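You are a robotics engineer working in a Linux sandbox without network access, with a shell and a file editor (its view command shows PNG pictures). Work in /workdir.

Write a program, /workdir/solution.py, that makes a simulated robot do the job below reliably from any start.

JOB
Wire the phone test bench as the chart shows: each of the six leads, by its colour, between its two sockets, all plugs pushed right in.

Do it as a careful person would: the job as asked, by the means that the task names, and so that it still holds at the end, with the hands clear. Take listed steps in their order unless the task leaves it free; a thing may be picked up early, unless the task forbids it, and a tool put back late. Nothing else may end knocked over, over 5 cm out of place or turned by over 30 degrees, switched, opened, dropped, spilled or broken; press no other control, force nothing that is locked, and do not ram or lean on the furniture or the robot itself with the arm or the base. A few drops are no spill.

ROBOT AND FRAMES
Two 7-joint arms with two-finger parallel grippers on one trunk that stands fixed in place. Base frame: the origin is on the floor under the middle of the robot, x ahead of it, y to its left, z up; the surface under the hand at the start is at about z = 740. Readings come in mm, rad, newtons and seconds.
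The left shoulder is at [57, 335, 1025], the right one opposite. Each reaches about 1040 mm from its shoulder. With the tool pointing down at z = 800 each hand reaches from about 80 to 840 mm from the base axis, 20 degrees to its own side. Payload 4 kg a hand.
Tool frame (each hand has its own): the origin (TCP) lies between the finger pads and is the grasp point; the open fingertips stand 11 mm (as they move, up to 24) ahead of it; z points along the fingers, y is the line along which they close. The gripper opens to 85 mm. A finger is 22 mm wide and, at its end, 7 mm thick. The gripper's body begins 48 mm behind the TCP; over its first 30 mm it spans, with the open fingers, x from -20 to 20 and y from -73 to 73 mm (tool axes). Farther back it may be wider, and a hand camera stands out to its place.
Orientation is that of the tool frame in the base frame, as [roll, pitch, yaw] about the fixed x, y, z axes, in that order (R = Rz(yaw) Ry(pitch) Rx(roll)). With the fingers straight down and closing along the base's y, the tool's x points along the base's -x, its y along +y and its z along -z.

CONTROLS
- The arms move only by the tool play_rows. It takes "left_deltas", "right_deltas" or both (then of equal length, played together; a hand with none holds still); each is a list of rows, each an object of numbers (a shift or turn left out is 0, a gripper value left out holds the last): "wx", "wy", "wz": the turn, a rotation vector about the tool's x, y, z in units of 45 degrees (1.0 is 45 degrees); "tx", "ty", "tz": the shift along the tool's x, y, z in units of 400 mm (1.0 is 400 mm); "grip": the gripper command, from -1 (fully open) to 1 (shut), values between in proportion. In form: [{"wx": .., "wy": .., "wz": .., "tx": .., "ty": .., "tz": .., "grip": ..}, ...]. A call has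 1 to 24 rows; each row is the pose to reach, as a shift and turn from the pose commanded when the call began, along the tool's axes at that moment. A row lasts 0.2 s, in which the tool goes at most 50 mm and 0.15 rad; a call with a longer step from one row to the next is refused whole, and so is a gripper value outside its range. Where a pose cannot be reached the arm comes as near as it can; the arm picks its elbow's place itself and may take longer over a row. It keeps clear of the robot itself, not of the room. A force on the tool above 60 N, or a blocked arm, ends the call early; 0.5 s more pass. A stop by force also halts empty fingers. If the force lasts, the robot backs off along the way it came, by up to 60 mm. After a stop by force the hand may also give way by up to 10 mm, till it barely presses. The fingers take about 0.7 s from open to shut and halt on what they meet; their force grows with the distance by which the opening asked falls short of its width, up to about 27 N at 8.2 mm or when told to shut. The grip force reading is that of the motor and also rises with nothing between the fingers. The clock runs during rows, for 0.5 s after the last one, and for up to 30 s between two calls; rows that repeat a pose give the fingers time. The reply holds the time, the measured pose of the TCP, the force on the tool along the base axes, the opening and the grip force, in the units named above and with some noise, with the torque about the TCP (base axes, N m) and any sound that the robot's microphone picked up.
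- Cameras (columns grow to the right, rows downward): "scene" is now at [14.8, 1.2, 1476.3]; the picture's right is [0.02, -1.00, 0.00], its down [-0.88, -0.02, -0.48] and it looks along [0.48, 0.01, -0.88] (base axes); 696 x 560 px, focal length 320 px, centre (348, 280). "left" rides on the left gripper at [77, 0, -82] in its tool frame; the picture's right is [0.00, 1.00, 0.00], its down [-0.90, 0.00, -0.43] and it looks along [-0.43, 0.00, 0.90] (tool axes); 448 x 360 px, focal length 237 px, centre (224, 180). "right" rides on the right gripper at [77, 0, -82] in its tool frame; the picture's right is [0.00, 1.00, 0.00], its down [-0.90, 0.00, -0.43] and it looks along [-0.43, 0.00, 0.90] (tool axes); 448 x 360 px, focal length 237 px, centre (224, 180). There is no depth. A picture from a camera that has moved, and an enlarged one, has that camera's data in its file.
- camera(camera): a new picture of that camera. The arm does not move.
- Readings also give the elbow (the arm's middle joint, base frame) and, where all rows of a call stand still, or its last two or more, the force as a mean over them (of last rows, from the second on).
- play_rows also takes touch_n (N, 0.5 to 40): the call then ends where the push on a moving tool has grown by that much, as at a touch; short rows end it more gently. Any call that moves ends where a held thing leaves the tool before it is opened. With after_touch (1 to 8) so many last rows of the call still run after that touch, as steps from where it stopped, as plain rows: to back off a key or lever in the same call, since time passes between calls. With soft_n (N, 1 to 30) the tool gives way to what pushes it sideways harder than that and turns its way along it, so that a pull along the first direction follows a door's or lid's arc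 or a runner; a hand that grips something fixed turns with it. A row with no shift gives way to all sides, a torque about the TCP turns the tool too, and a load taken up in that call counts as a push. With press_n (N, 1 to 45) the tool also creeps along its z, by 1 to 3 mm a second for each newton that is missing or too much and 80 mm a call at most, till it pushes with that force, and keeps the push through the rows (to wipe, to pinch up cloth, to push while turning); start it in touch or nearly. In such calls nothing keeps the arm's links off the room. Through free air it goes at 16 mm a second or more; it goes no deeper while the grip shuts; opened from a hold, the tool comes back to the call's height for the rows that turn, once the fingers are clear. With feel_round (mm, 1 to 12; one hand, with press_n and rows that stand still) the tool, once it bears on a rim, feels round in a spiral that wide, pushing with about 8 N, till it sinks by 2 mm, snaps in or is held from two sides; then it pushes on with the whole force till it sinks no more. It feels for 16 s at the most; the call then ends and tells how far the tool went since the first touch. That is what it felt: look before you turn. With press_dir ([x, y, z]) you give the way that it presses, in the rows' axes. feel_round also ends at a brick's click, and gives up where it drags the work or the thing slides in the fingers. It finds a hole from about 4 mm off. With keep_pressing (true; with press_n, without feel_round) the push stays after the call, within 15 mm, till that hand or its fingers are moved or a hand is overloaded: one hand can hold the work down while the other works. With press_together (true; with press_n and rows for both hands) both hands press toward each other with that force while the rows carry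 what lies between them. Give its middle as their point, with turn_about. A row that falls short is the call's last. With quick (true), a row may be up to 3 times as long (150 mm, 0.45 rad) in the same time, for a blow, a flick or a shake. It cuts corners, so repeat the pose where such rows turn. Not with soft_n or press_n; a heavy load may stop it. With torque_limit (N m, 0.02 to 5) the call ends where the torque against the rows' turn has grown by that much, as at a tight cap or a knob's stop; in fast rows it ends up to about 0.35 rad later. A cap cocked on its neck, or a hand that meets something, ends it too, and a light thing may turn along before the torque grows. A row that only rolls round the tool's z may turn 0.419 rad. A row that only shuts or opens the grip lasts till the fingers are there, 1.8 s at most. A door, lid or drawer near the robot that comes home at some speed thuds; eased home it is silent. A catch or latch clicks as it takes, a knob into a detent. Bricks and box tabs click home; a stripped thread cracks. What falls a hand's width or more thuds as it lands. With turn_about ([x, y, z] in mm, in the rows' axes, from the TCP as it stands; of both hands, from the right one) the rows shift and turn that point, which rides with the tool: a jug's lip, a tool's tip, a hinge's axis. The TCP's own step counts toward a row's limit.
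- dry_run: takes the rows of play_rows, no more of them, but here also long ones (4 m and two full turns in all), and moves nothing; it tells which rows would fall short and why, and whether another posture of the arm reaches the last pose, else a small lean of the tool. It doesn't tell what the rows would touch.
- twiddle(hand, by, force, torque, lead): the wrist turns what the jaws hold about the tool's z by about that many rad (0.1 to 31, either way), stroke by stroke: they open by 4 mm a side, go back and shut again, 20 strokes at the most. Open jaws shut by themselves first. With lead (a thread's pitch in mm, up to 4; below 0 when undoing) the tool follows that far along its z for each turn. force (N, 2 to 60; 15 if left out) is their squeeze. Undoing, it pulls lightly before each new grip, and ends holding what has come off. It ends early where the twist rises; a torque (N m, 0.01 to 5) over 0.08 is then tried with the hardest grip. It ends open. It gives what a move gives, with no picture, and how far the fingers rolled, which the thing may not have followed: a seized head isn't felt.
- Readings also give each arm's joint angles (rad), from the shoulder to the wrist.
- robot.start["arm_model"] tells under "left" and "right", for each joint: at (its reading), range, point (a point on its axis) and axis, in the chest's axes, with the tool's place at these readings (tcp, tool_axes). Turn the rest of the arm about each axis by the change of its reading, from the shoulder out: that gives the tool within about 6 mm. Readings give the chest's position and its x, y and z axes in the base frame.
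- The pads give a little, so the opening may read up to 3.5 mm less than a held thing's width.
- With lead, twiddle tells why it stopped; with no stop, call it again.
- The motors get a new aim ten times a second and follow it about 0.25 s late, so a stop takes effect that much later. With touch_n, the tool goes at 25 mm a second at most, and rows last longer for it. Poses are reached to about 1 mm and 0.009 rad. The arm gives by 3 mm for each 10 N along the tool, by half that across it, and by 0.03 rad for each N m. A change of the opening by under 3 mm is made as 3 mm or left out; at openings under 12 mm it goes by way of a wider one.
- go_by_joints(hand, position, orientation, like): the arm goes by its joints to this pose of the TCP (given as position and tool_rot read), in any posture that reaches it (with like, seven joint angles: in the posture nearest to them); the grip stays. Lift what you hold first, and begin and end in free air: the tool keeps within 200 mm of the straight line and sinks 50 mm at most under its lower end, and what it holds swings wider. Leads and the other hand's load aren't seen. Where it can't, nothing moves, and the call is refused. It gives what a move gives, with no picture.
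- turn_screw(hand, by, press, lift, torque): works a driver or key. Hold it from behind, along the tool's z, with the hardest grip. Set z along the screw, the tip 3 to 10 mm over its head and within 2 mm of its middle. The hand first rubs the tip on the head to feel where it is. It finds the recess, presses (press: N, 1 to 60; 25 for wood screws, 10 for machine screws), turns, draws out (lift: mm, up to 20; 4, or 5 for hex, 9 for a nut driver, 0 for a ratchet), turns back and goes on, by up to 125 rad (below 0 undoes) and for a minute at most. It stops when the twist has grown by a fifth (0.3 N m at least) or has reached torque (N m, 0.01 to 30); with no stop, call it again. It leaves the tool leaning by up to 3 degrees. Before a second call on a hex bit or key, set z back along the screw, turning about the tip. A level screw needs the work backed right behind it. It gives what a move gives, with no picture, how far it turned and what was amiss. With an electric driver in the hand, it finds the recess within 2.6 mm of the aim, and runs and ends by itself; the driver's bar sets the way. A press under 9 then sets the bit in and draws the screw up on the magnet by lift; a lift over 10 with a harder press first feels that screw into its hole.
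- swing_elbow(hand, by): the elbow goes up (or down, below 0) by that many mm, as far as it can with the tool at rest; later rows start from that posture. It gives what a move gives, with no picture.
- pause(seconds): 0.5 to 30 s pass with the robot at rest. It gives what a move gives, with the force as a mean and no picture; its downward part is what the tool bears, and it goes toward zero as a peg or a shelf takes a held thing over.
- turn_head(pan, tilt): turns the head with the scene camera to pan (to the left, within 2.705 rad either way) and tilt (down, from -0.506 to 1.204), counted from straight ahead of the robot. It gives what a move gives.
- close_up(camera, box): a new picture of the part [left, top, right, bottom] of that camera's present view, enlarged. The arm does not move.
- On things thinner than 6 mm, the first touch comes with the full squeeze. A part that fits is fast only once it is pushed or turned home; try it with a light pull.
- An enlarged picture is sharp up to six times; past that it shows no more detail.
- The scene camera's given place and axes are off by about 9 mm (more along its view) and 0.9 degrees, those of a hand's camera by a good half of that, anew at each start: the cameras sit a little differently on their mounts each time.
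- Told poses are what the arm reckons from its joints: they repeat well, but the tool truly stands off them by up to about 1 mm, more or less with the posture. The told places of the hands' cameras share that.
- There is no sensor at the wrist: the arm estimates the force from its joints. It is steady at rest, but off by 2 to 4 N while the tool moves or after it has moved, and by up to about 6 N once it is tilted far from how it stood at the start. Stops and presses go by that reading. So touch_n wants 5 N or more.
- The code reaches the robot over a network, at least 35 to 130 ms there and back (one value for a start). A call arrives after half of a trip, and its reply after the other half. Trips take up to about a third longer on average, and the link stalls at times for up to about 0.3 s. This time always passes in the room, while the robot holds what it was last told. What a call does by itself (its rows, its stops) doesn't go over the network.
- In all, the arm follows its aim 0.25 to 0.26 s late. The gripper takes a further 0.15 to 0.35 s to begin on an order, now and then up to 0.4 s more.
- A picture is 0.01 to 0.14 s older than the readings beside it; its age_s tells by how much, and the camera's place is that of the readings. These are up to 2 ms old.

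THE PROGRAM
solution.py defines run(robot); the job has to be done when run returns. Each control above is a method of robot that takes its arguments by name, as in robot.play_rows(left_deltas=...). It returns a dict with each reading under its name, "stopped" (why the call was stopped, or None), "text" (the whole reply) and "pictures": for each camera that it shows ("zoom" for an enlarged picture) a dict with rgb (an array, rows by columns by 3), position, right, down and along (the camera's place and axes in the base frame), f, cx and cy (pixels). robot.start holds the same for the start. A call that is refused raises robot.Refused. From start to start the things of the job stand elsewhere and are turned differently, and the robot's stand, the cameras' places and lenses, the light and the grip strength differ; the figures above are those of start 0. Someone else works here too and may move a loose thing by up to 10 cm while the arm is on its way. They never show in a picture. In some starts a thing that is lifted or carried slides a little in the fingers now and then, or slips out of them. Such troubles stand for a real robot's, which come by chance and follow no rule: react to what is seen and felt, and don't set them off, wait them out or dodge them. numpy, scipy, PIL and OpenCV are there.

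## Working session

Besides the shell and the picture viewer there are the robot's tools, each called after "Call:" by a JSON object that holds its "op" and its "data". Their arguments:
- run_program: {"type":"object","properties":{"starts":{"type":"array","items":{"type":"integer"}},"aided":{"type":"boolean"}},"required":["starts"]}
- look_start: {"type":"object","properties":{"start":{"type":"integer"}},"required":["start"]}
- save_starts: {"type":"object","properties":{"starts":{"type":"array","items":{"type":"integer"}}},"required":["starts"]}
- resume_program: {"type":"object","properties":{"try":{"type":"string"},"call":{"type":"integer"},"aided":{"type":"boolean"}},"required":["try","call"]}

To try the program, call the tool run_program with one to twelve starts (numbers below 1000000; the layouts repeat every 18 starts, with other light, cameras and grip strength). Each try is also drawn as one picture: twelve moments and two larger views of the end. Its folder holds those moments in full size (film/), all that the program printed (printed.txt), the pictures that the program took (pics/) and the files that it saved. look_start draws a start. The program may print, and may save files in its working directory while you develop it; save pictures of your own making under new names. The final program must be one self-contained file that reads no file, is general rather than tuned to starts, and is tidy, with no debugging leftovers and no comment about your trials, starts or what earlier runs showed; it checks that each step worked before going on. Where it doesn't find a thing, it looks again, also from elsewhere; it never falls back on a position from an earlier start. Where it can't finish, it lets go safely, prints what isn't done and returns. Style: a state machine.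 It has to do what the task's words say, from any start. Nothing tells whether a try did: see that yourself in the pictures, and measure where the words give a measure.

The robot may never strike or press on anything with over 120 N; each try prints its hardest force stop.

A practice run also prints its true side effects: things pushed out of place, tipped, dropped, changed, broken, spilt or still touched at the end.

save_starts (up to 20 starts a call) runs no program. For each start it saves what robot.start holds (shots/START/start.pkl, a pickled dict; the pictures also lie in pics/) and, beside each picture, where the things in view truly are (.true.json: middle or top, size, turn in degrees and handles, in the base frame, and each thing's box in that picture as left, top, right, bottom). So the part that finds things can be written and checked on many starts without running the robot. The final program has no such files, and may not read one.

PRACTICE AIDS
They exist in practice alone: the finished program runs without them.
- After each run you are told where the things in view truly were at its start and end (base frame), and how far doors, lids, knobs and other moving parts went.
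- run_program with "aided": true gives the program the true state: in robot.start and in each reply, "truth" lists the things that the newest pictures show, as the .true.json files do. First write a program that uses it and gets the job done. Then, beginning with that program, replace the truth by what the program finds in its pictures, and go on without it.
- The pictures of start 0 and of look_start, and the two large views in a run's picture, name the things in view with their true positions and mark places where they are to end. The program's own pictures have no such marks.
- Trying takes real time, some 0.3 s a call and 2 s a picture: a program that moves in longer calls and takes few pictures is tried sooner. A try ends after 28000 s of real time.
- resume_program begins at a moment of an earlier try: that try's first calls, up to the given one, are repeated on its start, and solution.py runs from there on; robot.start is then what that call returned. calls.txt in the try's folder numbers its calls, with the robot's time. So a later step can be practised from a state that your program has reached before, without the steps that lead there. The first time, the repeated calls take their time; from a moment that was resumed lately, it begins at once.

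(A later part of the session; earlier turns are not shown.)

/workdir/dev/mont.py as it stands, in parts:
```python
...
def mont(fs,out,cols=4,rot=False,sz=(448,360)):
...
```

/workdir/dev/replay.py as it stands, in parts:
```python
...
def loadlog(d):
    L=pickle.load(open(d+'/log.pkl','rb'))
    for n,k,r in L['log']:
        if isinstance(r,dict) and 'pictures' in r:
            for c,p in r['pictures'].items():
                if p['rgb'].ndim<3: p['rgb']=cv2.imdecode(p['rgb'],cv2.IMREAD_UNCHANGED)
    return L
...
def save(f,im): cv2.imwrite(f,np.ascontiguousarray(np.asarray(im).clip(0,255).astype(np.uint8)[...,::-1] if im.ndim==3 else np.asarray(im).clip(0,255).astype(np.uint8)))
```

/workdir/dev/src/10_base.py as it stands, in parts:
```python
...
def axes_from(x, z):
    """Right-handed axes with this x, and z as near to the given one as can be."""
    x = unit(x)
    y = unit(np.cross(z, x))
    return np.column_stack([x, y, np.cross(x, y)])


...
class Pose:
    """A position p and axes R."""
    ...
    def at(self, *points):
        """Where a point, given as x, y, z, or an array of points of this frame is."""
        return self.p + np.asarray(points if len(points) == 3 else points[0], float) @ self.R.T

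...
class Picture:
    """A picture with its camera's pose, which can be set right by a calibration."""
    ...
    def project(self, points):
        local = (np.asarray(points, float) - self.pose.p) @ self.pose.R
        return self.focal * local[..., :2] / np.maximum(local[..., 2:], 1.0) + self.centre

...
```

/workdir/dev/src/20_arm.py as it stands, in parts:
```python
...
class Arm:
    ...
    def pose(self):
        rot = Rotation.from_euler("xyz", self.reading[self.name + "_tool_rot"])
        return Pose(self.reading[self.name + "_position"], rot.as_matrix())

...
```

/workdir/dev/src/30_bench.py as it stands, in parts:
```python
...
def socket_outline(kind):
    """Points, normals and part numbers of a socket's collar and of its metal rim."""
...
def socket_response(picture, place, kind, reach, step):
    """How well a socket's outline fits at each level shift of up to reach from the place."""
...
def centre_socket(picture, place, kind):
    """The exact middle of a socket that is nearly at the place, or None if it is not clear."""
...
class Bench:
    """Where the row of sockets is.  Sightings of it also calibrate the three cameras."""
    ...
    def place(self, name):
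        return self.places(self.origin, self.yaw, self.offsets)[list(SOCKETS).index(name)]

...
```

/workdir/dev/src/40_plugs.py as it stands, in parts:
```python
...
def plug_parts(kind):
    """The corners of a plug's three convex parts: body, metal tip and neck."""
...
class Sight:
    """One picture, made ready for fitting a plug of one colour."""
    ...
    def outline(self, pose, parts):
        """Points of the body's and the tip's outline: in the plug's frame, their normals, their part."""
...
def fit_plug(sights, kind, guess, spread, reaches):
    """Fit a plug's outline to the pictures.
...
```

```bash
cd /workdir/dev; cat src/50_plan.py src/55_hand.py dbg.py e5.py replay.py mont.py t8.py; ls ../runs
```

```text
# ------------------------------------------------------------ planning a transfer

OPENING = 14.0        # how much wider than a plug the fingers come down
HOVER = 80.0          # how high over its grasp the hand arrives and looks
Transfer = namedtuple("Transfer", "cost arm plug socket lean grasp carry seat posture")


def upright_frame(plug):
    """A lying plug's frame turned so that z is its upper side, and its width in that frame."""
    shape, axis = SHAPES[plug.kind], plug.pose.R[:, 0]
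    level = axes_from(axis, Z)
    if plug.kind == "banana":
        return Pose(plug.pose.p, level), shape.width
    roll = np.degrees(np.arctan2(plug.pose.R[:, 1] @ level[:, 2], plug.pose.R[:, 1] @ level[:, 1]))
    roll = (roll + 90) % 180 - 90
    on_edge = abs(roll) > 60
    roll -= 90 * np.sign(roll) * on_edge
    return Pose(plug.pose.p, level @ turn(X, np.clip(0.5 * roll, -10, 10))), shape.height if on_edge else shape.width


def grasp_pose(frame, lean, floor):
    """The tool's pose on a plug: leaning back over the cord, the fingertips just behind the face."""
    sine, cosine = np.sin(np.radians(lean)), np.cos(np.radians(lean))
    axes = axes_from((cosine, 0, sine), (sine, 0, -cosine))
    tips = np.array([-3 - FINGER_HALF * cosine, 0, FINGER_HALF * sine - 5.5])
    pose = frame @ Pose(tips - FINGER_END * axes[:, 2], axes)
    corners = pose.at([(x, y, FINGER_END) for x in (-FINGER_HALF, FINGER_HALF) for y in (-16, 16)])
    return pose + Z * max(floor - corners[:, 2].min(), 0)


def heading_of(direction):
    return np.degrees(np.arctan2(direction[1], direction[0]))


class Planner:
    """Chooses the arm, the lean of the hand and the posture for taking a plug to a socket."""

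    def __init__(self, arms, room, bench):
        self.arms, self.room, self.bench = arms, room, bench

    def carry(self, grasp, held, seat, way):
        """Poses from lifting a plug to holding it upright in front of its socket.

        Half way, the hand has made a share of its swing and leans by some degrees: the way.
        """
        lifted = grasp + Z * 50
        front = (seat + 30 * (seat.R[:, 2] + Z)) @ held.inverse()
        heading = heading_of(np.cross(lifted.R[:, 1], Z))
        swing = (heading_of(np.cross(front.R[:, 1], Z)) - heading + 180) % 360 - 180
        middle = (lifted.p + front.p) / 2
        middle[0] = min(middle[0], self.bench.origin[0] - 75)
        middle[2] = max(lifted.p[2], front.p[2])
        return [lifted, Pose(middle, turn(Z, heading + way[0] * swing) @ turn(Y, way[1]) @ turn(X, 180)), front]

    def seats(self, plug, width, socket):
        """The plug's poses in the socket that are worth trying, each with its cost."""
        shape = SHAPES[plug.kind]
        if plug.kind == "banana":
            yaws = [(yaw, abs(yaw) / 60) for yaw in (0, -25, 25, -50, 50, -80, 80)]
        else:
            yaws = [(0, 0), (180, 2)] if width == shape.width else [(-90, 1), (90, 1)]
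        return [(Pose(self.bench.place(socket), turn(Z, yaw + self.bench.yaw) @ axes_from(-Z, -X)), cost)
                for yaw, cost in yaws]

    def options(self, plug, socket, floor, way):
        """Transfers for which the hand has room, as yet without an arm."""
        frame, width = upright_frame(plug)
        for (seat, cost), lean in product(self.seats(plug, width, socket), (45, 37, 53, 30, 61)):
            grasp = grasp_pose(frame, lean, floor)
            held = grasp.inverse() @ frame
            carry = self.carry(grasp, held, seat, way)
            seated = seat @ held.inverse()
            stations = [grasp + Z * HOVER, grasp] + carry + [seated + Z * 22, seated]
            path = stations[:1]
            for station, count in zip(stations[1:], (2, 1, 5, 5, 1, 1)):
                path += path[-1].steps_to(station, count, None)
            p, R = np.array([pose.p for pose in path]), np.array([pose.R for pose in path])
            room = min(self.room.hand_clearance(p[:3], R[:3], width + OPENING).min(),
                       self.room.hand_clearance(p[3:], R[3:], width + 6).min())
            if room > 1.5:
                cost += abs(lean - 45) / 16 + max(8 - room, 0) / 3
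                yield Transfer(cost, None, plug, socket, lean, grasp, carry, seat, None), p, R

    def best(self, plug, socket, floor, arm=None):
        """The best transfer, or None.  A given arm is to go on from the posture it is in."""
        found = []
        for way in ((0.5, 0), (0, 40), (1, -40), (0.5, 45), (0.5, -45)):
            found += filter(None, [self.best_by_way(plug, socket, floor, arm, way)])
            if found and found[-1].cost < 2.5:
                break
        return min(found, key=lambda transfer: transfer.cost, default=None)

    def best_by_way(self, plug, socket, floor, arm, way):
        options = list(self.options(plug, socket, floor, way))
        if not options:
            return None
        p, R = np.array([o[1] for o in options]), np.array([o[2] for o in options])
        best = None
        for candidate in [arm] if arm else self.arms:
            if arm:
                index = np.arange(len(options))
                start = arm.chain.solve(np.tile(arm.joints, (len(index), 1)), p[:, 0], R[:, 0], 8)[0]
            else:
                start, index = candidate.postures(p[:, 0], R[:, 0], 300 // len(options) + 10)
            if not len(start):
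                continue
            q, margin, room = start, np.full(len(start), 0.4), np.full(len(start), 60.0)
            for step in range(p.shape[1]):
                q, miss = candidate.chain.solve(q, p[index, step], R[index, step], 3)
                margin = np.minimum(margin, np.where(miss < 0.02, candidate.chain.margin(q), -1))
                room = np.minimum(room, candidate.body_clearance(q))
            costs = np.array([options[i][0].cost for i in index]) + 20 * (0.4 - margin) ** 2 + (60 - room) / 40
            costs += 0.3 * (start[:, 5] < 0) + 0.1 * np.abs(start - PARKING).max(1)
            costs[(margin < (0.02 if arm else 0.08)) | (room < 10)] = np.inf
            i = costs.argmin()
            if costs[i] < (best.cost if best else np.inf):
                best = options[index[i]][0]._replace(cost=float(costs[i]), arm=candidate, posture=start[i])
        return best
# -------------------------------------------------------------- handling one plug

class Handling:
    """One arm's work on one plug, from looking at it to letting go of it."""

    def __init__(self, transfer, planner, table):
        self.transfer, self.planner, self.table = transfer, planner, table
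        self.arm, self.plug, self.bench = transfer.arm, transfer.plug, planner.bench
        self.shape = SHAPES[self.plug.kind]
        self.width = upright_frame(self.plug)[1]
        self.held = None     # the plug's pose in the tool's frame
        self.seat = None     # its pose once it is home

    def sight(self, middle, half):
        """A close-up from the hand, ready for fitting, and the tool's pose in it."""
        picture, tool = self.arm.look(cube_round(middle, half))
        return Sight(picture, self.plug.colour, self.arm.cameras.gain[self.arm.name]), tool

    def viewpoints(self):
        """Two poses near the hand from which its camera sees the plug from either side."""
        arm, ahead = self.arm, unit(self.plug.pose.R[:, 0] * (1, 1, 0))
        left = np.cross(Z, ahead)
        shifts = np.array([side * left - 40 * ahead + rise * Z for rise in (0, 40) for side in range(-100, 101, 20)])
        p, R = arm.aim.p + shifts, np.broadcast_to(arm.aim.R, (len(shifts), 3, 3))
        q, miss = arm.chain.solve(np.tile(arm.joints, (len(p), 1)), p, R, 6)
        free = (miss < 0.01) & (arm.chain.margin(q) > 0.03) & (arm.room.hand_clearance(p, R, 30.0) > 8)
        costs = np.where(free, 0, 1e3) + shifts[:, 2] / 2 + np.abs(shifts @ left) / 4
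        costs += np.maximum(p[:, 0] - self.bench.origin[0] + 60, 0) / 2
        base = np.abs((shifts @ left)[:, None] - shifts @ left)
        pairs = costs[:, None] + costs + 2 * np.abs(base - 120)
        if pairs.min() >= 1e3:
            raise Trouble("there is no room to look at the plug")
        return [Pose(p[i], R[i]) for i in np.unravel_index(pairs.argmin(), pairs.shape)]

    def measure(self):
        """Go over the plug and find its exact pose from two sides."""
        arm, rough = self.arm, self.plug
        arm.travel(self.transfer.posture)
        hover, middle, pictures = arm.aim, rough.pose.at(-12, 0, 0), []
        for view in self.viewpoints():
            arm.move(view, gap=self.width + OPENING, rest=2)
            pictures.append(arm.look(cube_round(middle + 5 * Z, (32, 32, 8)))[0])
        arm.move(hover)
        self.balance(pictures)
        sights = [Sight(picture, rough.colour, arm.cameras.gain[arm.name]) for picture in pictures]
        rise = (self.table.eye - middle) / (self.table.eye - middle)[2]
        fits = []
        for height, pitch in ((0, 0), (5, 15), (12, 5), (14, 35), (26, 20), (40, 45)):
            for roll in (0, 45) if rough.kind == "banana" else (0, 50, -50, 90):
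                guess = Pose(middle + height * rise, rough.pose.R @ turn(Y, pitch) @ turn(X, roll)) + 0
                guess = guess @ Pose((12, 0, 0), np.eye(3))
                fits.append(fit_plug(sights, rough.kind, guess, (8, 8, 8, 15, 15, 15), (7, 5, 3.5, 2.5, 1.5, 1)))
            if max(score for _, score in fits) > 0.75 and height:
                break
        pose, score = fit_plug(sights, rough.kind, max(fits, key=lambda fit: fit[1])[0], (3, 3, 3, 8, 8, 8),
                               (1.2, 0.8, 0.6, 0.6))
        if score < 0.45:
            raise Trouble(f"the {rough.colour} plug is not where it was seen")
        self.plug = rough._replace(pose=pose, score=score)
        self.sights = sights

    def balance(self, pictures):
        """Take the hand camera's colour balance from the table top in its pictures."""
        grid = level_grid(self.bench.origin + (TABLE_EDGE + 10, -450, 0), (220, 900), 5.0)
        colours = np.concatenate([picture.sample(grid)[picture.shows(grid)] for picture in pictures])
        colours = colours[colours[:, 0] > 1.2 * colours[:, 2] + 10]
        if len(colours) > 30:
            self.arm.cameras.gain[self.arm.name] = TABLE_PAINT / np.median(colours, axis=0)

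    def grip(self, floor):
        """Come down on the plug and shut the fingers on it."""
        arm = self.arm
        transfer = self.planner.best(self.plug, self.transfer.socket, floor, arm)
        if transfer is None:
            raise Trouble("the plug lies awkwardly")
        self.transfer, self.seat = transfer, transfer.seat
        frame, self.width = upright_frame(self.plug)
        grasp = transfer.grasp
        arm.move(grasp + Z * HOVER, grasp + Z * 16, stride=20, gap=self.width + OPENING, rest=2)
        sight = self.sight(frame.at(-12, 0, 0), 24)[0]
        pose, score = fit_plug([sight], self.plug.kind, self.plug.pose, (3, 3, 0.5, 3, 1, 4), (3, 2, 1, 0.6))
        shift = (pose.at(-12, 0, 0) - self.plug.pose.at(-12, 0, 0)) * (1, 1, 0)
        if score < 0.35:
            raise Trouble("the plug has moved")
        grasp = grasp + shift
        stop = arm.play(arm.rows_through([grasp + Z * 8, grasp], 3, 0.05) + [grasp], touch_n=7)
        if stop and arm.pose.p[2] > grasp.p[2] + 4.5:
            raise Trouble("something is in the fingers' way")
        arm.set_gap(0)
        if not -2.0 < arm.gap - self.width < (2.8 if self.plug.kind == "banana" else 1.4):
            raise Trouble(f"the fingers stand {arm.gap} mm apart on a plug of {self.width} mm")
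        self.held = self.between_fingers(arm.pose.inverse() @ pose)
        self.last = (shift, score, stop)

    def between_fingers(self, pose):
        """The pose that the flat pads force on a plug."""
        axes = axes_from(pose.R[:, 0] * (1, 0, 1), X)
        on_edge = self.width != self.shape.width
        corner = self.plug.kind == "banana" and self.arm.gap > 12
        return Pose(pose.p * (1, 0, 1), axes @ turn(X, 90 * on_edge + 45 * corner))

    def refit(self, spread, reaches):
        """Fit the held plug in a new close-up; returns its pose in the tool's frame, and the score."""
        sight, tool = self.sight((self.arm.pose @ self.held).at(-8, 0, 0), 22)
        pose, score = fit_plug([sight], self.plug.kind, tool @ self.held, spread, reaches)
        return tool.inverse() @ pose, score


# ---- development only
import pickle as _pickle, time as _time, traceback as _tb
np.set_printoptions(precision=2, suppress=True, linewidth=200)
class Logged:
    def __init__(s, robot):
        s._r = robot; s.start = robot.start; s.Refused = robot.Refused; s.log = []; s.clock = 0; s.t0=_time.time()
    def __getattr__(s, name):
        f = getattr(s._r, name)
        def call(**k):
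            try: r = f(**k)
            except s.Refused as e:
                s.log.append((name, k, 'REFUSED ' + str(e))); print('   refused', name, e); raise
            s.clock = r.get('clock', s.clock)
            rr = dict(r)
            if 'pictures' in rr:
                rr['pictures'] = {c: dict(p, rgb=cv2.imencode('.png', np.asarray(p['rgb']))[1]) for c, p in rr['pictures'].items()}
            s.log.append((name, k, rr))
            if r.get('stopped'): print('   stopped', len(s.log), name, r['stopped'])
            return r
        return call
    def save(s, **extra):
        _pickle.dump(dict(start=s.start, log=s.log, **extra), open('log.pkl', 'wb'))
import builtins as _b
_logf = open('notes.txt', 'w')
def note(*a): _b.print(*a, file=_logf); _logf.flush()
def rel(a,b):
    d=a.inverse()@b; return np.r_[d.p,np.degrees(rotation_vector(d.R))]
def run(robot):
    robot=Logged(robot); out={}
    try:
        room=Room(); cams=Cameras(robot); arms=[Arm(robot,n,room,cams) for n in ('left','right')]
        arms[0].other,arms[1].other=arms[1],arms[0]
        for a in arms: a.park()
        robot.turn_head(pan=0.0,tilt=0.95)
        b=Bench(cams); b.survey_from_head(); room.furnish(b.origin,[])
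        for a in arms: b.survey_from_hand(a); a.park()
        note(b.origin,cams.error); out.update(origin=b.origin,error=cams.error,yaw=b.yaw,offsets=b.offsets)
        T=Table(cams,b); pl=Planner(arms,room,b); plugged=[]
        high=b.origin[0]>640
        for colour,so in (('red','meter in'),('blue','tester out'),('blue','phone usb'),('red','supply plus')):
            T.look(); P=[p for p in T.loose_plugs(colour,plugged) if p.kind==SOCKETS[so].kind]
            floor=b.origin[2]+(4.4 if high else 0.8)
            t=min(filter(None,[pl.best(p,so,floor) for p in P]),key=lambda t:t.cost); arm=t.arm
            note('==',colour,so,arm.name,t.lean,t.cost,t.plug.pose.p,t.plug.score,len(robot.log))
            H=Handling(t,pl,T); H.measure(); note('fine',H.plug.pose.p,H.plug.score,rel(t.plug.pose,H.plug.pose))
            H.grip(floor); t=H.transfer; note('grip',t.lean,arm.gap,arm.reading[arm.name+'_finger_force'],H.last,H.held.p)
            arm.move(t.carry[0],stride=15,rest=2)
            h,sc=H.refit((2,1,0.3,3,1,1),(3,2,1,0.6,0.6)); note('lifted',rel(H.held,h),sc); H.held=h
            note(robot.dry_run(**{arm.name+'_deltas':[{'tz':0.1},{'tz':3.0}]}))
            arm.move(*t.carry[1:],stride=20,swing=0.1,rest=2)
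            h,sc=H.refit((2,1,1,3,3,1),(3,2,1,0.6,0.6)); note('front',rel(H.held,h),sc,arm.joints)
            held=H.between_fingers(H.held); held=Pose(H.held.p,axes_from(H.held.R[:,0],X)); pin=H.shape.pin; S=t.seat
            u=S.R[:,2]; v=S.R[:,1]
            at=lambda d,du=0,dv=0:(S+(Z*d+du*u+dv*v))@held.inverse()
            def where(): 
                e=(arm.pose@held).at(pin,0,0)-S.p; return np.array([e@u,e@v,e[2]])
            def F(): 
                f=arm.force-f0; return np.array([f@u,f@v,f[2]])
            arm.move(at(pin+12),at(pin+4),stride=10,rest=3); f0=arm.force; note('hover',where(),f0)
            pic,tool=arm.look(cube_round(S.p+8*Z,22)); c=centre_socket(pic,S.p,H.plug.kind); note('socket',None if c is None else ((c-S.p)@u,(c-S.p)@v))
            for du,dv in [(0,0),(1,0),(-1,0),(2,0),(-2,0),(3,0),(-3,0),(0,1),(0,-1),(0,2),(0,-2),(0,3)] if colour=='blue' or so=='meter in' else []:
                arm.move(at(pin+3,du,dv),rest=2); f0=arm.force; w0=where()
                arm.move(at(pin-3,du,dv),stride=1.5,rest=3); note('  try',du,dv,'from',w0,'->',where(),F())
                arm.move(at(pin+3,du,dv),stride=3)
            h,sc=H.refit((2,1,1,3,3,1),(3,2,1,0.6,0.6)); note('after',rel(H.held,h),sc)
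            for du,dv in [(3,0),(-2,-2.5)] if so!='supply plus' else []:
                arm.move(at(pin+1,du,dv),rest=2); f0=arm.force
                st=arm.play([arm.aim]*3,press_n=9,feel_round=5,press_dir=(arm.aim.R.T@-Z).tolist()); note('  feel',du,dv,st,where(),F(),arm.reading['text'][-300:])
                arm.aim=arm.pose; arm.move(arm.aim+Z*(pin+3-where()[2]-pin),stride=3)
                h,sc=H.refit((2,1,1,3,3,1),(3,2,1,0.6,0.6)); note('after',rel(H.held,h),sc)
            arm.move(at(pin+3),rest=2); f0=arm.force
            for d in list(np.arange(pin-2,4,-3))+list(np.arange(4,-5.1,-1)):
                arm.play([at(d)]*3); note('  push',d,where()+(0,0,pin),F())
            h,sc=H.refit((2,1,1,3,3,1),(3,2,1,0.6,0.6)); note('after',rel(H.held,h),sc)
            arm.move(at(0),rest=1); arm.set_gap(H.width+12)
            sight,_=H.sight(S.p+12*Z,24); p,sc=fit_plug([sight],H.plug.kind,S,(3,1,0.3,20,1,1),(3,2,1,0.6,0.6)); note('seated',rel(S,p),sc)
            arm.move(t.carry[2],t.carry[1],stride=15); plugged.append(so); room.furnish(b.origin,plugged); arm.park()
        T.look()
    except Exception: note(_tb.format_exc())
    finally: robot.save(**out)
import pickle,sys,glob,json,time
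for f in sorted(glob.glob('/workdir/dev/src/*.py')):
    if 'NOEXEC' not in f: exec(compile(open(f).read(),f,'exec'))
np.set_printoptions(precision=2,suppress=True,linewidth=200)
def loadlog(d):
    L=pickle.load(open(d+'/log.pkl','rb'))
    for n,k,r in L['log']:
        if isinstance(r,dict) and 'pictures' in r:
            for c,p in r['pictures'].items():
                if p['rgb'].ndim<3: p['rgb']=cv2.imdecode(p['rgb'],cv2.IMREAD_UNCHANGED)
    return L
class Refused(Exception): pass
class Replay:
    Refused=Refused
    def __init__(s,L): s.start=L['start']; s.log=L['log']; s.i=0
    def __getattr__(s,name):
        def call(**k):
            n,kk,r=s.log[s.i]; s.i+=1
            assert n==name,(s.i,n,name)
            if isinstance(r,str): raise Refused(r)
            return r
        return call
def save(f,im): cv2.imwrite(f,np.ascontiguousarray(np.asarray(im).clip(0,255).astype(np.uint8)[...,::-1] if im.ndim==3 else np.asarray(im).clip(0,255).astype(np.uint8)))
import sys,glob
from PIL import Image, ImageDraw
def mont(fs,out,cols=4,rot=False,sz=(448,360)):
    rows=(len(fs)+cols-1)//cols
    M=Image.new('RGB',(sz[0]*cols,sz[1]*rows))
    for i,f in enumerate(fs):
        im=Image.open(f).convert('RGB')
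        if rot and im.size[0]==448: im=im.rotate(180)
        im=im.resize(sz); ImageDraw.Draw(im).text((3,3),f.split('/')[-1],fill=(255,0,255))
        M.paste(im,((i%cols)*sz[0],(i//cols)*sz[1]))
    M.save(out)
if __name__=='__main__':
    d=sys.argv[1]
    if d=='last': d=sorted(glob.glob('/workdir/runs/*'))[-1]
    fs=sorted(f for f in glob.glob(d+'/pics/*.png') if '000_' not in f)
    a=int(sys.argv[2]) if len(sys.argv)>2 else 0; b=int(sys.argv[3]) if len(sys.argv)>3 else 12
    print(len(fs)); mont(fs[a:b],sys.argv[4] if len(sys.argv)>4 else '/tmp/a.png',rot=True)
exec(open('t6.py').read().split("for s in range(18)")[0])
for s in (0,1,4,5,6,8,14,15,16):
    d=data[s]; robot=Fake(d); robot.start=d['start']; cams=Cameras(robot); cams.error=d['error']; b=Bench(cams); b.origin=d['origin']
    T=Table(cams,b); T.look(); room=Room(); room.furnish(b.origin,[])
    arms=[Arm(robot,n,room,cams) for n in ('left','right')]; arms[0].other,arms[1].other=arms[1],arms[0]
    for a in arms:
        p,R=a.chain.forward(PARKING)[:2]
        a.reading=dict(a.reading,**{a.name+'_joint angles':PARKING,a.name+'_position':p,a.name+'_tool_rot':Rotation.from_matrix(R).as_euler('xyz')})
    pl=Planner(arms,room,b); out='';t0=time.time()
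    for c in CHART:
        out+=f' | {c[:3]}'
        for p in sorted(T.loose_plugs(c,[]),key=lambda p:-p.pose.p[1]):
            for so in CHART[c].sockets:
                if SOCKETS[so].kind!=p.kind: continue
                t=pl.best(p,so,b.origin[2]+0.8)
                out+=' --' if t is None else f' {t.arm.name[0]}{t.lean}/{t.cost:.1f}'
    print(s,int(b.origin[0]),out,f'{time.time()-t0:.0f}s')
002_start0
003_start0
004_start0
005_start0
006_start1
006_start13
007_start0
007_start2
007_start3
007_start4
007_start5
007_start6
007_start7
007_start8
008_start10
008_start11
008_start12
008_start14
008_start15
008_start16
008_start17
008_start9
009_start13
009_start7
```

```bash
cd /workdir/runs; cat 009_start7/notes.txt; echo; cat 009_start13/notes.txt; ls 009_start7 009_start7/pics; cat ../dev/t6.py
```

```text
[610.09  -0.3  738.78] {'scene': array([-8.4 , -0.76,  1.08,  0.  ,  0.  ,  0.01]), 'left': array([ 3.99, -3.5 ,  1.37, -0.01, -0.01,  0.  ]), 'right': array([ 5.52, -1.79, -7.38,  0.01, -0.01, -0.  ])}
== red meter in left 45 1.762897908633198 [576.08 463.52 744.28] 0.9278858304023743 43
fine [575.45 465.66 744.22] 0.7589844654246706 [ 1.9   1.17 -0.06  4.4   0.24  2.94]
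grip 45 10.8 43.0 (array([ 0.48,  0.42, -0.  ]), 0.9322221361445046, None) [ 4.82  0.   34.32]
lifted [-0.59 -0.26 -0.01 -0.67 -0.01 -0.25] 0.5345773513590926
{'stopped': None, 'text': 'left hand would fall short: row 2 (row 2: joint 4 at its end (1 is at the shoulder); short by 628.0 mm and 0.0 rad; no clear posture reaches the last pose from here)', 'left hand would fall short': 'row 2 (row 2: joint 4 at its end (1 is at the shoulder); short by 628.0 mm and 0.0 rad; no clear posture reaches the last pose from here)', 'pictures': {}}
front [-0.03  0.27 -0.11  0.97  0.01 -0.09] 0.5600073930297514 [0.93 0.71 0.18 2.01 1.89 0.45 0.53]
hover [-0.05 -0.38  3.99] [ 2.2  0.  -0.9]
socket None
  try 0 0 from [-0.15 -0.34  2.89] -> [-0.97 -0.87 -2.1 ] [-0.1 -1.   2.3]
  try 1 0 from [ 0.65 -0.26  3.29] -> [ 0.82  0.01 -0.24] [ 3.3 -1.1  7.2]
  try -1 0 from [-1.45  0.16  2.69] -> [-1.44 -0.38 -2.76] [-0.4 -1.9  0.1]
  try 2 0 from [ 2.15 -0.34  2.99] -> [ 1.92 -0.38 -0.34] [ 2.1 -0.4  6.7]
  try -2 0 from [-1.65 -0.14  2.79] -> [-1.45 -0.83 -3.01] [-0.7 -1.8  1.8]
  try 3 0 from [ 3.45 -0.18  3.49] -> [ 3.12 -0.18 -0.44] [ 3.  -1.1  4.4]
  try -3 0 from [-3.25 -0.28  3.19] -> [-3.24 -0.28 -0.36] [1.8 0.2 4.4]
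  try 0 1 from [-0.35  0.82  3.19] -> [-0.08  0.79 -0.24] [ 1.  -0.5  6. ]
  try 0 -1 from [ 0.05 -1.08  2.69] -> [-0.88 -1.08 -1.84] [-1.   0.8  2. ]
  try 0 2 from [0.25 1.26 3.29] -> [ 0.12  2.37 -0.24] [ 1.  -0.2  4.3]
  try 0 -2 from [ 0.05 -2.28  2.89] -> [-0.88 -1.34 -1.54] [-0.7  1.4  3. ]
  try 0 3 from [-0.25  2.76  2.69] -> [-0.58  2.89 -0.24] [2.6 0.1 5.1]
after [ 0.02  0.08 -0.15  1.6  -0.12 -0.62] 0.5664434219870293
  feel 3 0 None [ 3.59  8.48 -1.57] [-3.7 -1.   7. ] 21]
right_elbow: [110.9, -434.9, 1429.1]
left joints allow a turn about the tool's z of: [3.84, -3.84]
the left tool went since the first touch: [-1.5, -9.3, -1.6]
chest position: [0.0, 0.1, 1024.7]
chest axes: [[1.0, 0.0, 0.0001], [0.0, 1.0, 0.0], [-0.0001, 0.0, 1.0]]
head pan, tilt: [0.002, 0.951]
after [-1.28 -0.19 -0.25 -0.   -0.53 -0.05] 0.22430733112815338
  feel -2 -2.5 None [ 1.39 -5.37 -1.99] [ 4.2 -2.8  2.2] 1]
right_elbow: [110.9, -434.9, 1429.1]
left joints allow a turn about the tool's z of: [3.665, -4.538]
the left tool went since the first touch: [2.6, 6.2, -0.1]
chest position: [-0.1, 0.1, 1024.7]
chest axes: [[1.0, 0.0, 0.0003], [0.0, 1.0, 0.0], [-0.0003, 0.0, 1.0]]
head pan, tilt: [0.002, 0.951]
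after [-1.62  0.03 -0.08  0.   -0.29 -0.05] 0.23910592568916422
  push 14.0 [-2.28 -0.99 13.96] [1.4 0.2 5.7]
  push 11.0 [-2.65 -0.88 13.94] [ 3.2  0.3 10.3]
  push 8.0 [-3.48 -0.79 13.8 ] [ 4.3  0.  14.7]
  push 5.0 [-4.68 -0.53 13.65] [ 2.8 -0.9 18.1]
  push 4.0 [-4.88 -0.53 13.45] [ 2.6 -1.  18.5]
  push 3.0 [-5.87 -0.83 13.1 ] [ 2.7 -1.6 19.9]
  push 2.0 [-6.25 -0.66 12.94] [ 2.7 -1.6 21.6]
  push 1.0 [-7.04 -0.37 12.68] [ 2.3 -1.6 22.6]
  push 0.0 [-7.08 -0.31 12.71] [ 1.9 -1.6 22.9]
  push -1.0 [-7.67 -0.21 12.35] [ 1.8 -1.9 23.8]
  push -2.0 [-8.37 -0.22 11.75] [ 1.1 -2.  24.5]
  push -3.0 [-8.55 -0.12 11.7 ] [ 1.1 -2.  25.3]
  push -4.0 [-8.55 -0.17 11.7 ] [ 1.9 -2.3 26.9]
  push -5.0 [-8.64 -0.07 11.64] [ 2.4 -2.8 28.5]
after [ 0.45  0.09  0.1  -0.36 -0.22  0.46] 0.35748092588943836
Traceback (most recent call last):
  File "solution.py", line 1218, in run
    arm.move(at(0),rest=1); arm.set_gap(H.width+12)
    ~~~~~~~~^^^^^^^^^^^^^^
  File "solution.py", line 379, in move
    raise Trouble(f"the {self.name} arm did not arrive: {stop}")
<run_path>.Trouble: the left arm did not arrive: None


[710.46  -0.35 738.52] {'scene': array([-1.71, -3.18,  0.27,  0.  ,  0.01,  0.01]), 'left': array([-2.66,  2.24,  6.36, -0.  ,  0.01,  0.  ]), 'right': array([-3.5 , -0.93, 10.58, -0.01, -0.  ,  0.01])}
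== red meter in left 45 1.7399838813391566 [656.1  406.86 744.02] 0.9552456736564636 43
fine [656.71 407.51 744.03] 0.7565480132996072 [ 0.69 -0.54  0.01  4.18  0.01 -2.34]
grip 45 10.8 42.3 (array([-1.57,  0.59,  0.  ]), 0.8868389905708058, None) [ 3.22  0.   35.81]
lifted [ 0.59  1.09 -0.    0.94  0.04  0.81] 0.6782475769127524
{'stopped': None, 'text': 'left hand would fall short: row 2 (row 2: joint 4 at its end (1 is at the shoulder); short by 677.0 mm and 0.0 rad; no clear posture reaches the last pose from here)', 'left hand would fall short': 'row 2 (row 2: joint 4 at its end (1 is at the shoulder); short by 677.0 mm and 0.0 rad; no clear posture reaches the last pose from here)', 'pictures': {}}
front [ 0.07  0.3  -0.19  0.73 -0.83  0.44] 0.5024450263180141 [0.81 0.8  0.24 1.75 1.66 0.29 0.87]
hover [ 0.2  -0.14  3.71] [-0.9 -1.6 -0.4]
socket None
  try 0 0 from [ 0.3  -0.14  2.71] -> [-0.4   0.98 -2.58] [0.3 1.8 1. ]
  try 1 0 from [0.7  0.16 3.01] -> [ 0.17  0.96 -2.02] [-1.5  1.9  1.6]
  try -1 0 from [-1.1  -0.14  2.81] -> [-1.09  0.36 -0.84] [0.8 0.6 3.5]
  try 2 0 from [ 1.5  -0.14  2.41] -> [ 1.47  0.36 -0.32] [ 1.3 -0.7  3.3]
  try -2 0 from [-2.1   0.31  3.01] -> [-2.73  0.07 -0.22] [ 1.7 -0.4  6. ]
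  try 3 0 from [ 2.9  -0.04  3.01] -> [ 2.67  0.26 -0.22] [ 1.4 -0.9  4.4]
  try -3 0 from [-3.2   0.07  3.31] -> [-3.43  0.01 -0.32] [ 1.9 -0.3  4.8]
  try 0 1 from [-0.5   0.66  2.91] -> [-0.5   1.76 -3.29] [0.4 1.2 2.4]
  try 0 -1 from [-0.1  -0.54  2.71] -> [-0.43 -0.41 -0.22] [ 1.5 -1.2  5.1]
  try 0 2 from [-0.3   2.01  2.51] -> [-0.2   1.81 -2.89] [ 0.3 -0.1  0.7]
  try 0 -2 from [ 0.1  -1.99  3.41] -> [-0.34 -1.88 -0.42] [ 0.2 -0.3  3.6]
  try 0 3 from [-0.35  3.11  2.69] -> [-0.2   2.02 -2.69] [ 0.2 -1.   1.7]
after [ 0.13 -0.02 -0.13 -0.08 -0.94 -0.  ] 0.6235409233555776
  feel 3 0 None [ -2.64 -10.84  -2.05] [ 4.9  -0.61  9.7 ] 8]
right_elbow: [110.9, -436.9, 1428.0]
left joints allow a turn about the tool's z of: [2.094, -6.283]
the left tool went since the first touch: [4.6, 9.8, -2.0]
chest position: [-0.3, 0.1, 1024.6]
chest axes: [[1.0, 0.0, 0.0003], [0.0, 1.0, 0.0], [-0.0003, 0.0, 1.0]]
head pan, tilt: [0.002, 0.949]
after [-1.5  -0.13 -0.11 -0.33 -0.22 -0.29] 0.621038903902353
  feel -2 -2.5 None [ 1.34 -1.17 -3.83] [0.71 4.7  3.7 ] elbow: [111.0, -436.9, 1429.0]
left joints allow a turn about the tool's z of: [3.665, -4.189]
the left tool went since the first touch: [-4.8, -2.2, -1.8]
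chest position: [-0.2, 0.0, 1024.6]
chest axes: [[1.0, 0.0, 0.0002], [0.0, 1.0, 0.0001], [-0.0002, -0.0001, 1.0]]
head pan, tilt: [0.002, 0.949]
after [-1.83 -0.09 -0.09  0.07  0.26 -0.08] 0.5147491687183132
Traceback (most recent call last):
  File "solution.py", line 1214, in run
    arm.move(at(pin+3),rest=2); f0=arm.force
    ~~~~~~~~^^^^^^^^^^^^^^^^^^
  File "solution.py", line 379, in move
    raise Trouble(f"the {self.name} arm did not arrive: {stop}")
<run_path>.Trouble: the left arm did not arrive: None

009_start7:
calls.txt
film
film.png
log.pkl
notes.txt
pics
printed.txt
solution.py

009_start7/pics:
000_left.json
000_left.png
000_right.json
000_right.png
000_scene.json
000_scene.png
005_scene.json
005_scene.png
006_zoom.json
006_zoom.png
007_zoom.json
007_zoom.png
008_zoom.json
008_zoom.png
012_zoom.json
012_zoom.png
015_zoom.json
015_zoom.png
019_zoom.json
019_zoom.png
023_zoom.json
023_zoom.png
027_zoom.json
027_zoom.png
032_zoom.json
032_zoom.png
036_zoom.json
036_zoom.png
039_zoom.json
039_zoom.png
043_zoom.json
043_zoom.png
047_zoom.json
047_zoom.png
050_scene.json
050_scene.png
051_zoom.json
051_zoom.png
052_zoom.json
052_zoom.png
053_zoom.json
053_zoom.png
058_zoom.json
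058_zoom.png
060_zoom.json
060_zoom.png
064_zoom.json
064_zoom.png
069_zoom.json
069_zoom.png
076_zoom.json
076_zoom.png
078_zoom.json
078_zoom.png
121_zoom.json
121_zoom.png
126_zoom.json
126_zoom.png
131_zoom.json
131_zoom.png
148_zoom.json
148_zoom.png
exec(open('replay.py').read())
data=pickle.load(open('survey.pkl','rb'))
class Fake:
    def __init__(s,d): s.d=d; s.i=0
    def camera(s,camera): s.i=0; return {'pictures':{'scene':s.d['pics'][0]}}
    def close_up(s,camera,box): s.i+=1; return {'pictures':{'zoom':s.d['pics'][[1,3,2][s.i-1]]}}
for s in range(18):
    d=data[s]; cams=Cameras(Fake(d)); cams.error=d['error']; b=Bench(cams); b.origin=d['origin']
    t0=time.time(); T=Table(cams,b); T.look(); t1=time.time(); out=''; cords={}
    for c in CHART:
        P=T.loose_plugs(c,[])
        out+=f' {c}:'
        for p in P:
            tr=[t for t in d['truth'] if t['name']==c+' plug']
            out+=f' {p.score:.2f}'
            if tr:
                t=min(tr,key=lambda t:np.linalg.norm(t['centre']-p.pose.p)); a=np.array([-np.sin(np.radians(t['yaw'])),np.cos(np.radians(t['yaw'])),0])
                e=p.pose.p-t['centre']-a*(10.5 if p.kind=='banana' else 13.5); ang=np.degrees(np.arccos(np.clip(a@p.pose.R[:,0],-1,1)))
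                if np.linalg.norm(e)>4 or ang>7 or t['size'][0]!=SHAPES[p.kind].width: out+=f'!{e.round()}{ang:.0f}{p.kind}'
        cords[c]=T.trace(c,[p.pose.at(-2,0,0) for p in P])
    out+=str([a+'>'+b for a in CHART for b in CHART if a!=b and T.lies_on(a,b,cords)])
    print(s,out,f'{t1-t0:.1f} {time.time()-t1:.1f}')
```

View /workdir/start0/pics/000_scene.png

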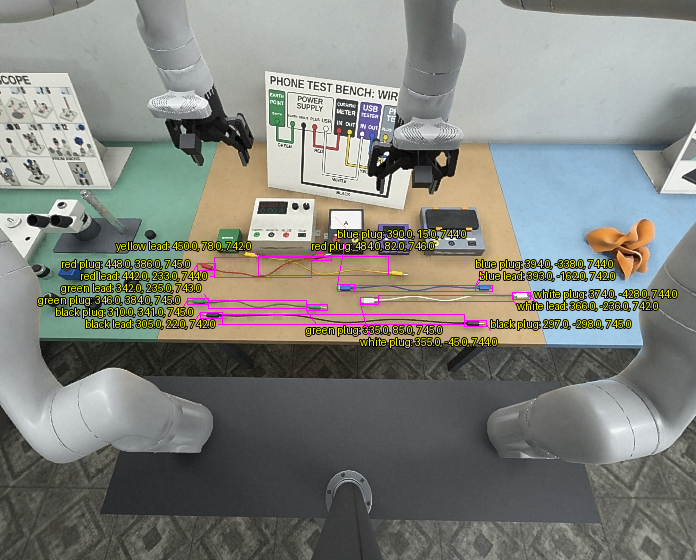

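```bash
cd /workdir/dev; python3 - <<'E'
from mont import mont
import glob
fs=[f'/workdir/runs/009_start7/pics/{n}_zoom.png' for n in ('064','069','076','078')]
f13=sorted(glob.glob('/workdir/runs/009_start13/pics/*_zoom.png'))
print(f13[-8:])
mont(fs+f13[-7:-3],'/tmp/a.png',rot=True)
E
```

```text
['/workdir/runs/009_start13/pics/060_zoom.png', '/workdir/runs/009_start13/pics/063_zoom.png', '/workdir/runs/009_start13/pics/068_zoom.png', '/workdir/runs/009_start13/pics/075_zoom.png', '/workdir/runs/009_start13/pics/077_zoom.png', '/workdir/runs/009_start13/pics/120_zoom.png', '/workdir/runs/009_start13/pics/125_zoom.png', '/workdir/runs/009_start13/pics/130_zoom.png']
```

View /tmp/a.png

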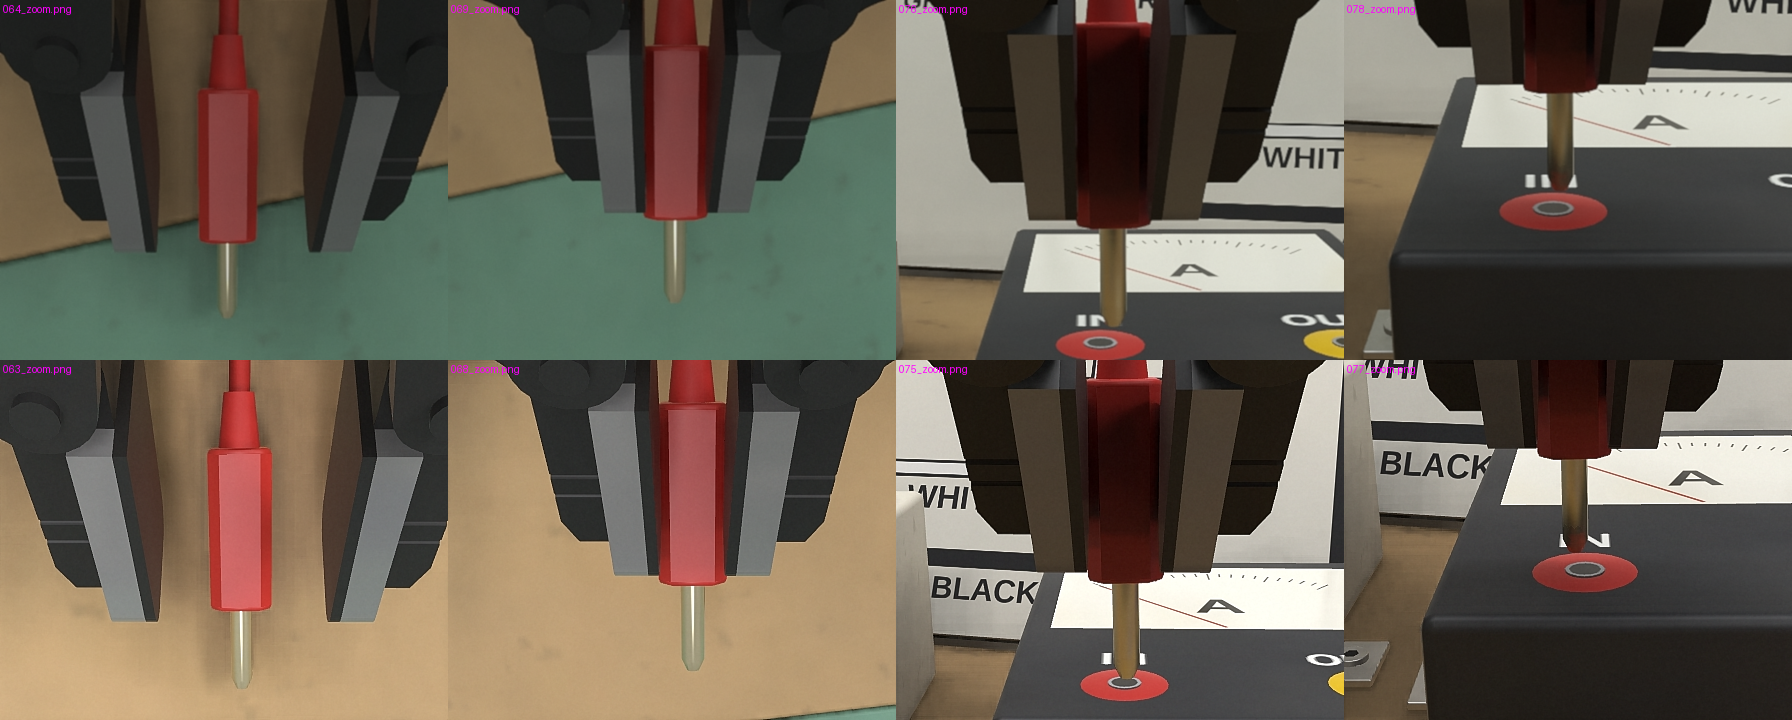

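```bash
cd /workdir/dev; cat > t12.py <<'E'
exec(open('replay.py').read())
for d in ('009_start7','009_start13'):
    L=loadlog('../runs/'+d)
    b=Bench(None); b.origin,b.yaw,b.offsets=L['origin'],L['yaw'],L['offsets']
    P=b.place('meter in')
    for i,(n,k,r) in enumerate(L['log']):
        if n=='close_up' and 72<i<122:
            pic=Picture(r['pictures']['zoom'],L['error']['left'])
            R=socket_response(pic,P,'banana',8,0.3); c=np.array(np.unravel_index(R.argmax(),R.shape))*0.3-8
            q=centre_socket(pic,P+np.r_[c,0],'banana')
            print(d,i,R.max(),c,None if q is None else q-P, 'cam',pic.pose.p-P, r['pictures']['zoom']['f'], pic.told.p, r['pictures']['zoom']['along'])
    print([ (n,r['clock']) for n,k,r in L['log'][43:80] if 'clock' in r][::4])
E
python3 t12.py
```

```text
009_start7 99 0.88704824 [-2.   0.7] None cam [-131.94    1.73   45.17] 896.0 [477.9  36.4 833.6] [ 0.94 -0.01 -0.34]
009_start7 103 0.8543923 [-2.   0.7] None cam [-140.24  -11.07   40.37] 886.7 [469.8  23.6 828.8] [ 0.94  0.04 -0.33]
009_start7 107 0.81738144 [-1.7  0.7] None cam [-130.42   11.43   44.27] 899.7 [479.5  46.1 832.7] [ 0.93 -0.01 -0.36]
[('go_by_joints', 87.9), ('play_rows', 94.5), ('play_rows', 101.8), ('play_rows', 115.7), ('play_rows', 121.3), ('play_rows', 127.5), ('play_rows', 132.9), ('play_rows', 138.3)]
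009_start13 99 0.9125149 [-0.8 -1.7] None cam [-128.26   -6.9    50.09] 871.3 [575.3  34.6 834.8] [ 0.94  0.02 -0.34]
009_start13 103 0.9467519 [-1.4 -1.7] None cam [-125.3    -1.15   44.22] 869.5 [578.1  39.9 828.9] [ 0.94  0.08 -0.33]
009_start13 107 0.9399997 [-1.7 -1.7] None cam [-131.6     7.65   44.05] 861.1 [572.1  49.5 828.8] [ 0.94 -0.03 -0.34]
[('go_by_joints', 94.7), ('play_rows', 102.1), ('play_rows', 109.7), ('play_rows', 124.2), ('play_rows', 129.9), ('play_rows', 136.3), ('play_rows', 141.9), ('play_rows', 147.6)]
```

```bash
cd /workdir/dev; cat > t12.py <<'E'
exec(open('replay.py').read())
ims=[]
for d,hp in (('009_start7',[4.82,0,34.32]),('009_start13',[3.22,0,35.81])):
    L=loadlog('../runs/'+d)
    b=Bench(None); b.origin,b.yaw,b.offsets=L['origin'],L['yaw'],L['offsets']
    P=b.place('meter in')
    idx=[i for i,(n,k,r) in enumerate(L['log']) if n=='close_up']; print(idx)
    for i in idx[-5:-3]:
        n,k,r=L['log'][i]
        pic=Picture(r['pictures']['zoom'],L['error']['left'])
        R=socket_response(pic,P,'banana',8,0.3); c=np.array(np.unravel_index(R.argmax(),R.shape))*0.3-8
        q=centre_socket(pic,P+np.r_[c,0],'banana')
        s=Sight(pic,'red',np.ones(3))
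        h=20 if i==idx[-4] else 30
        g=Pose(P+Z*h-X*(0 if h==20 else 30),axes_from(-Z,-X))
        pose,sc=fit_plug([s],'banana',g,(2,2,1,3,3,3),(3,2,1,0.6,0.6))
        print(d,i,R.max(),c,None if q is None else q-P, 'plug',pose.p-P,sc,pose.R[:,0])
        im=cv2.resize(pic.rgb,None,fx=2,fy=2,interpolation=cv2.INTER_CUBIC).copy()
        pts=socket_outline('banana')[0]
        for px in pic.project(P+np.r_[c,0]+np.c_[pts,np.zeros(len(pts))]): cv2.circle(im,(int(px[0]*2),int(px[1]*2)),1,(0,255,0),-1)
        o=s.outline(pose,plug_parts('banana'))[0]
        for px in pic.project(pose.at(o)): cv2.circle(im,(int(px[0]*2),int(px[1]*2)),1,(0,255,255),-1)
        ims.append(im[::-1,::-1][:,230:680])
save('/tmp/a.png',np.hstack(ims))
E
python3 t12.py
```

```text
[4, 5, 6, 9, 12, 15, 18, 21, 25, 28, 31, 34, 37, 40, 41, 42, 46, 48, 51, 55, 60, 62, 99, 103, 107, 123]
009_start7 62 0.9342461 [-1.4  0.7] None plug [-30.01   0.44  30.23] 0.15756354907577294 [-0. -0. -1.]
009_start7 99 0.88704824 [-2.   0.7] None plug [-0.05 -0.98 19.36] 0.3122447838813652 [ 0.    0.01 -1.  ]
[4, 5, 6, 9, 12, 15, 18, 21, 25, 28, 31, 34, 37, 40, 41, 42, 46, 48, 51, 55, 60, 62, 99, 103, 107]
009_start13 60 0.84644824 [-1.1 -1.1] None plug [-29.93  -1.46  28.61] 0.496713493309978 [-0.01 -0.03 -1.  ]
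009_start13 62 0.9480596 [-0.8 -1.7] None plug [-0.01 -0.16 19.52] 0.7253960763977985 [ 0.   -0.01 -1.  ]
```

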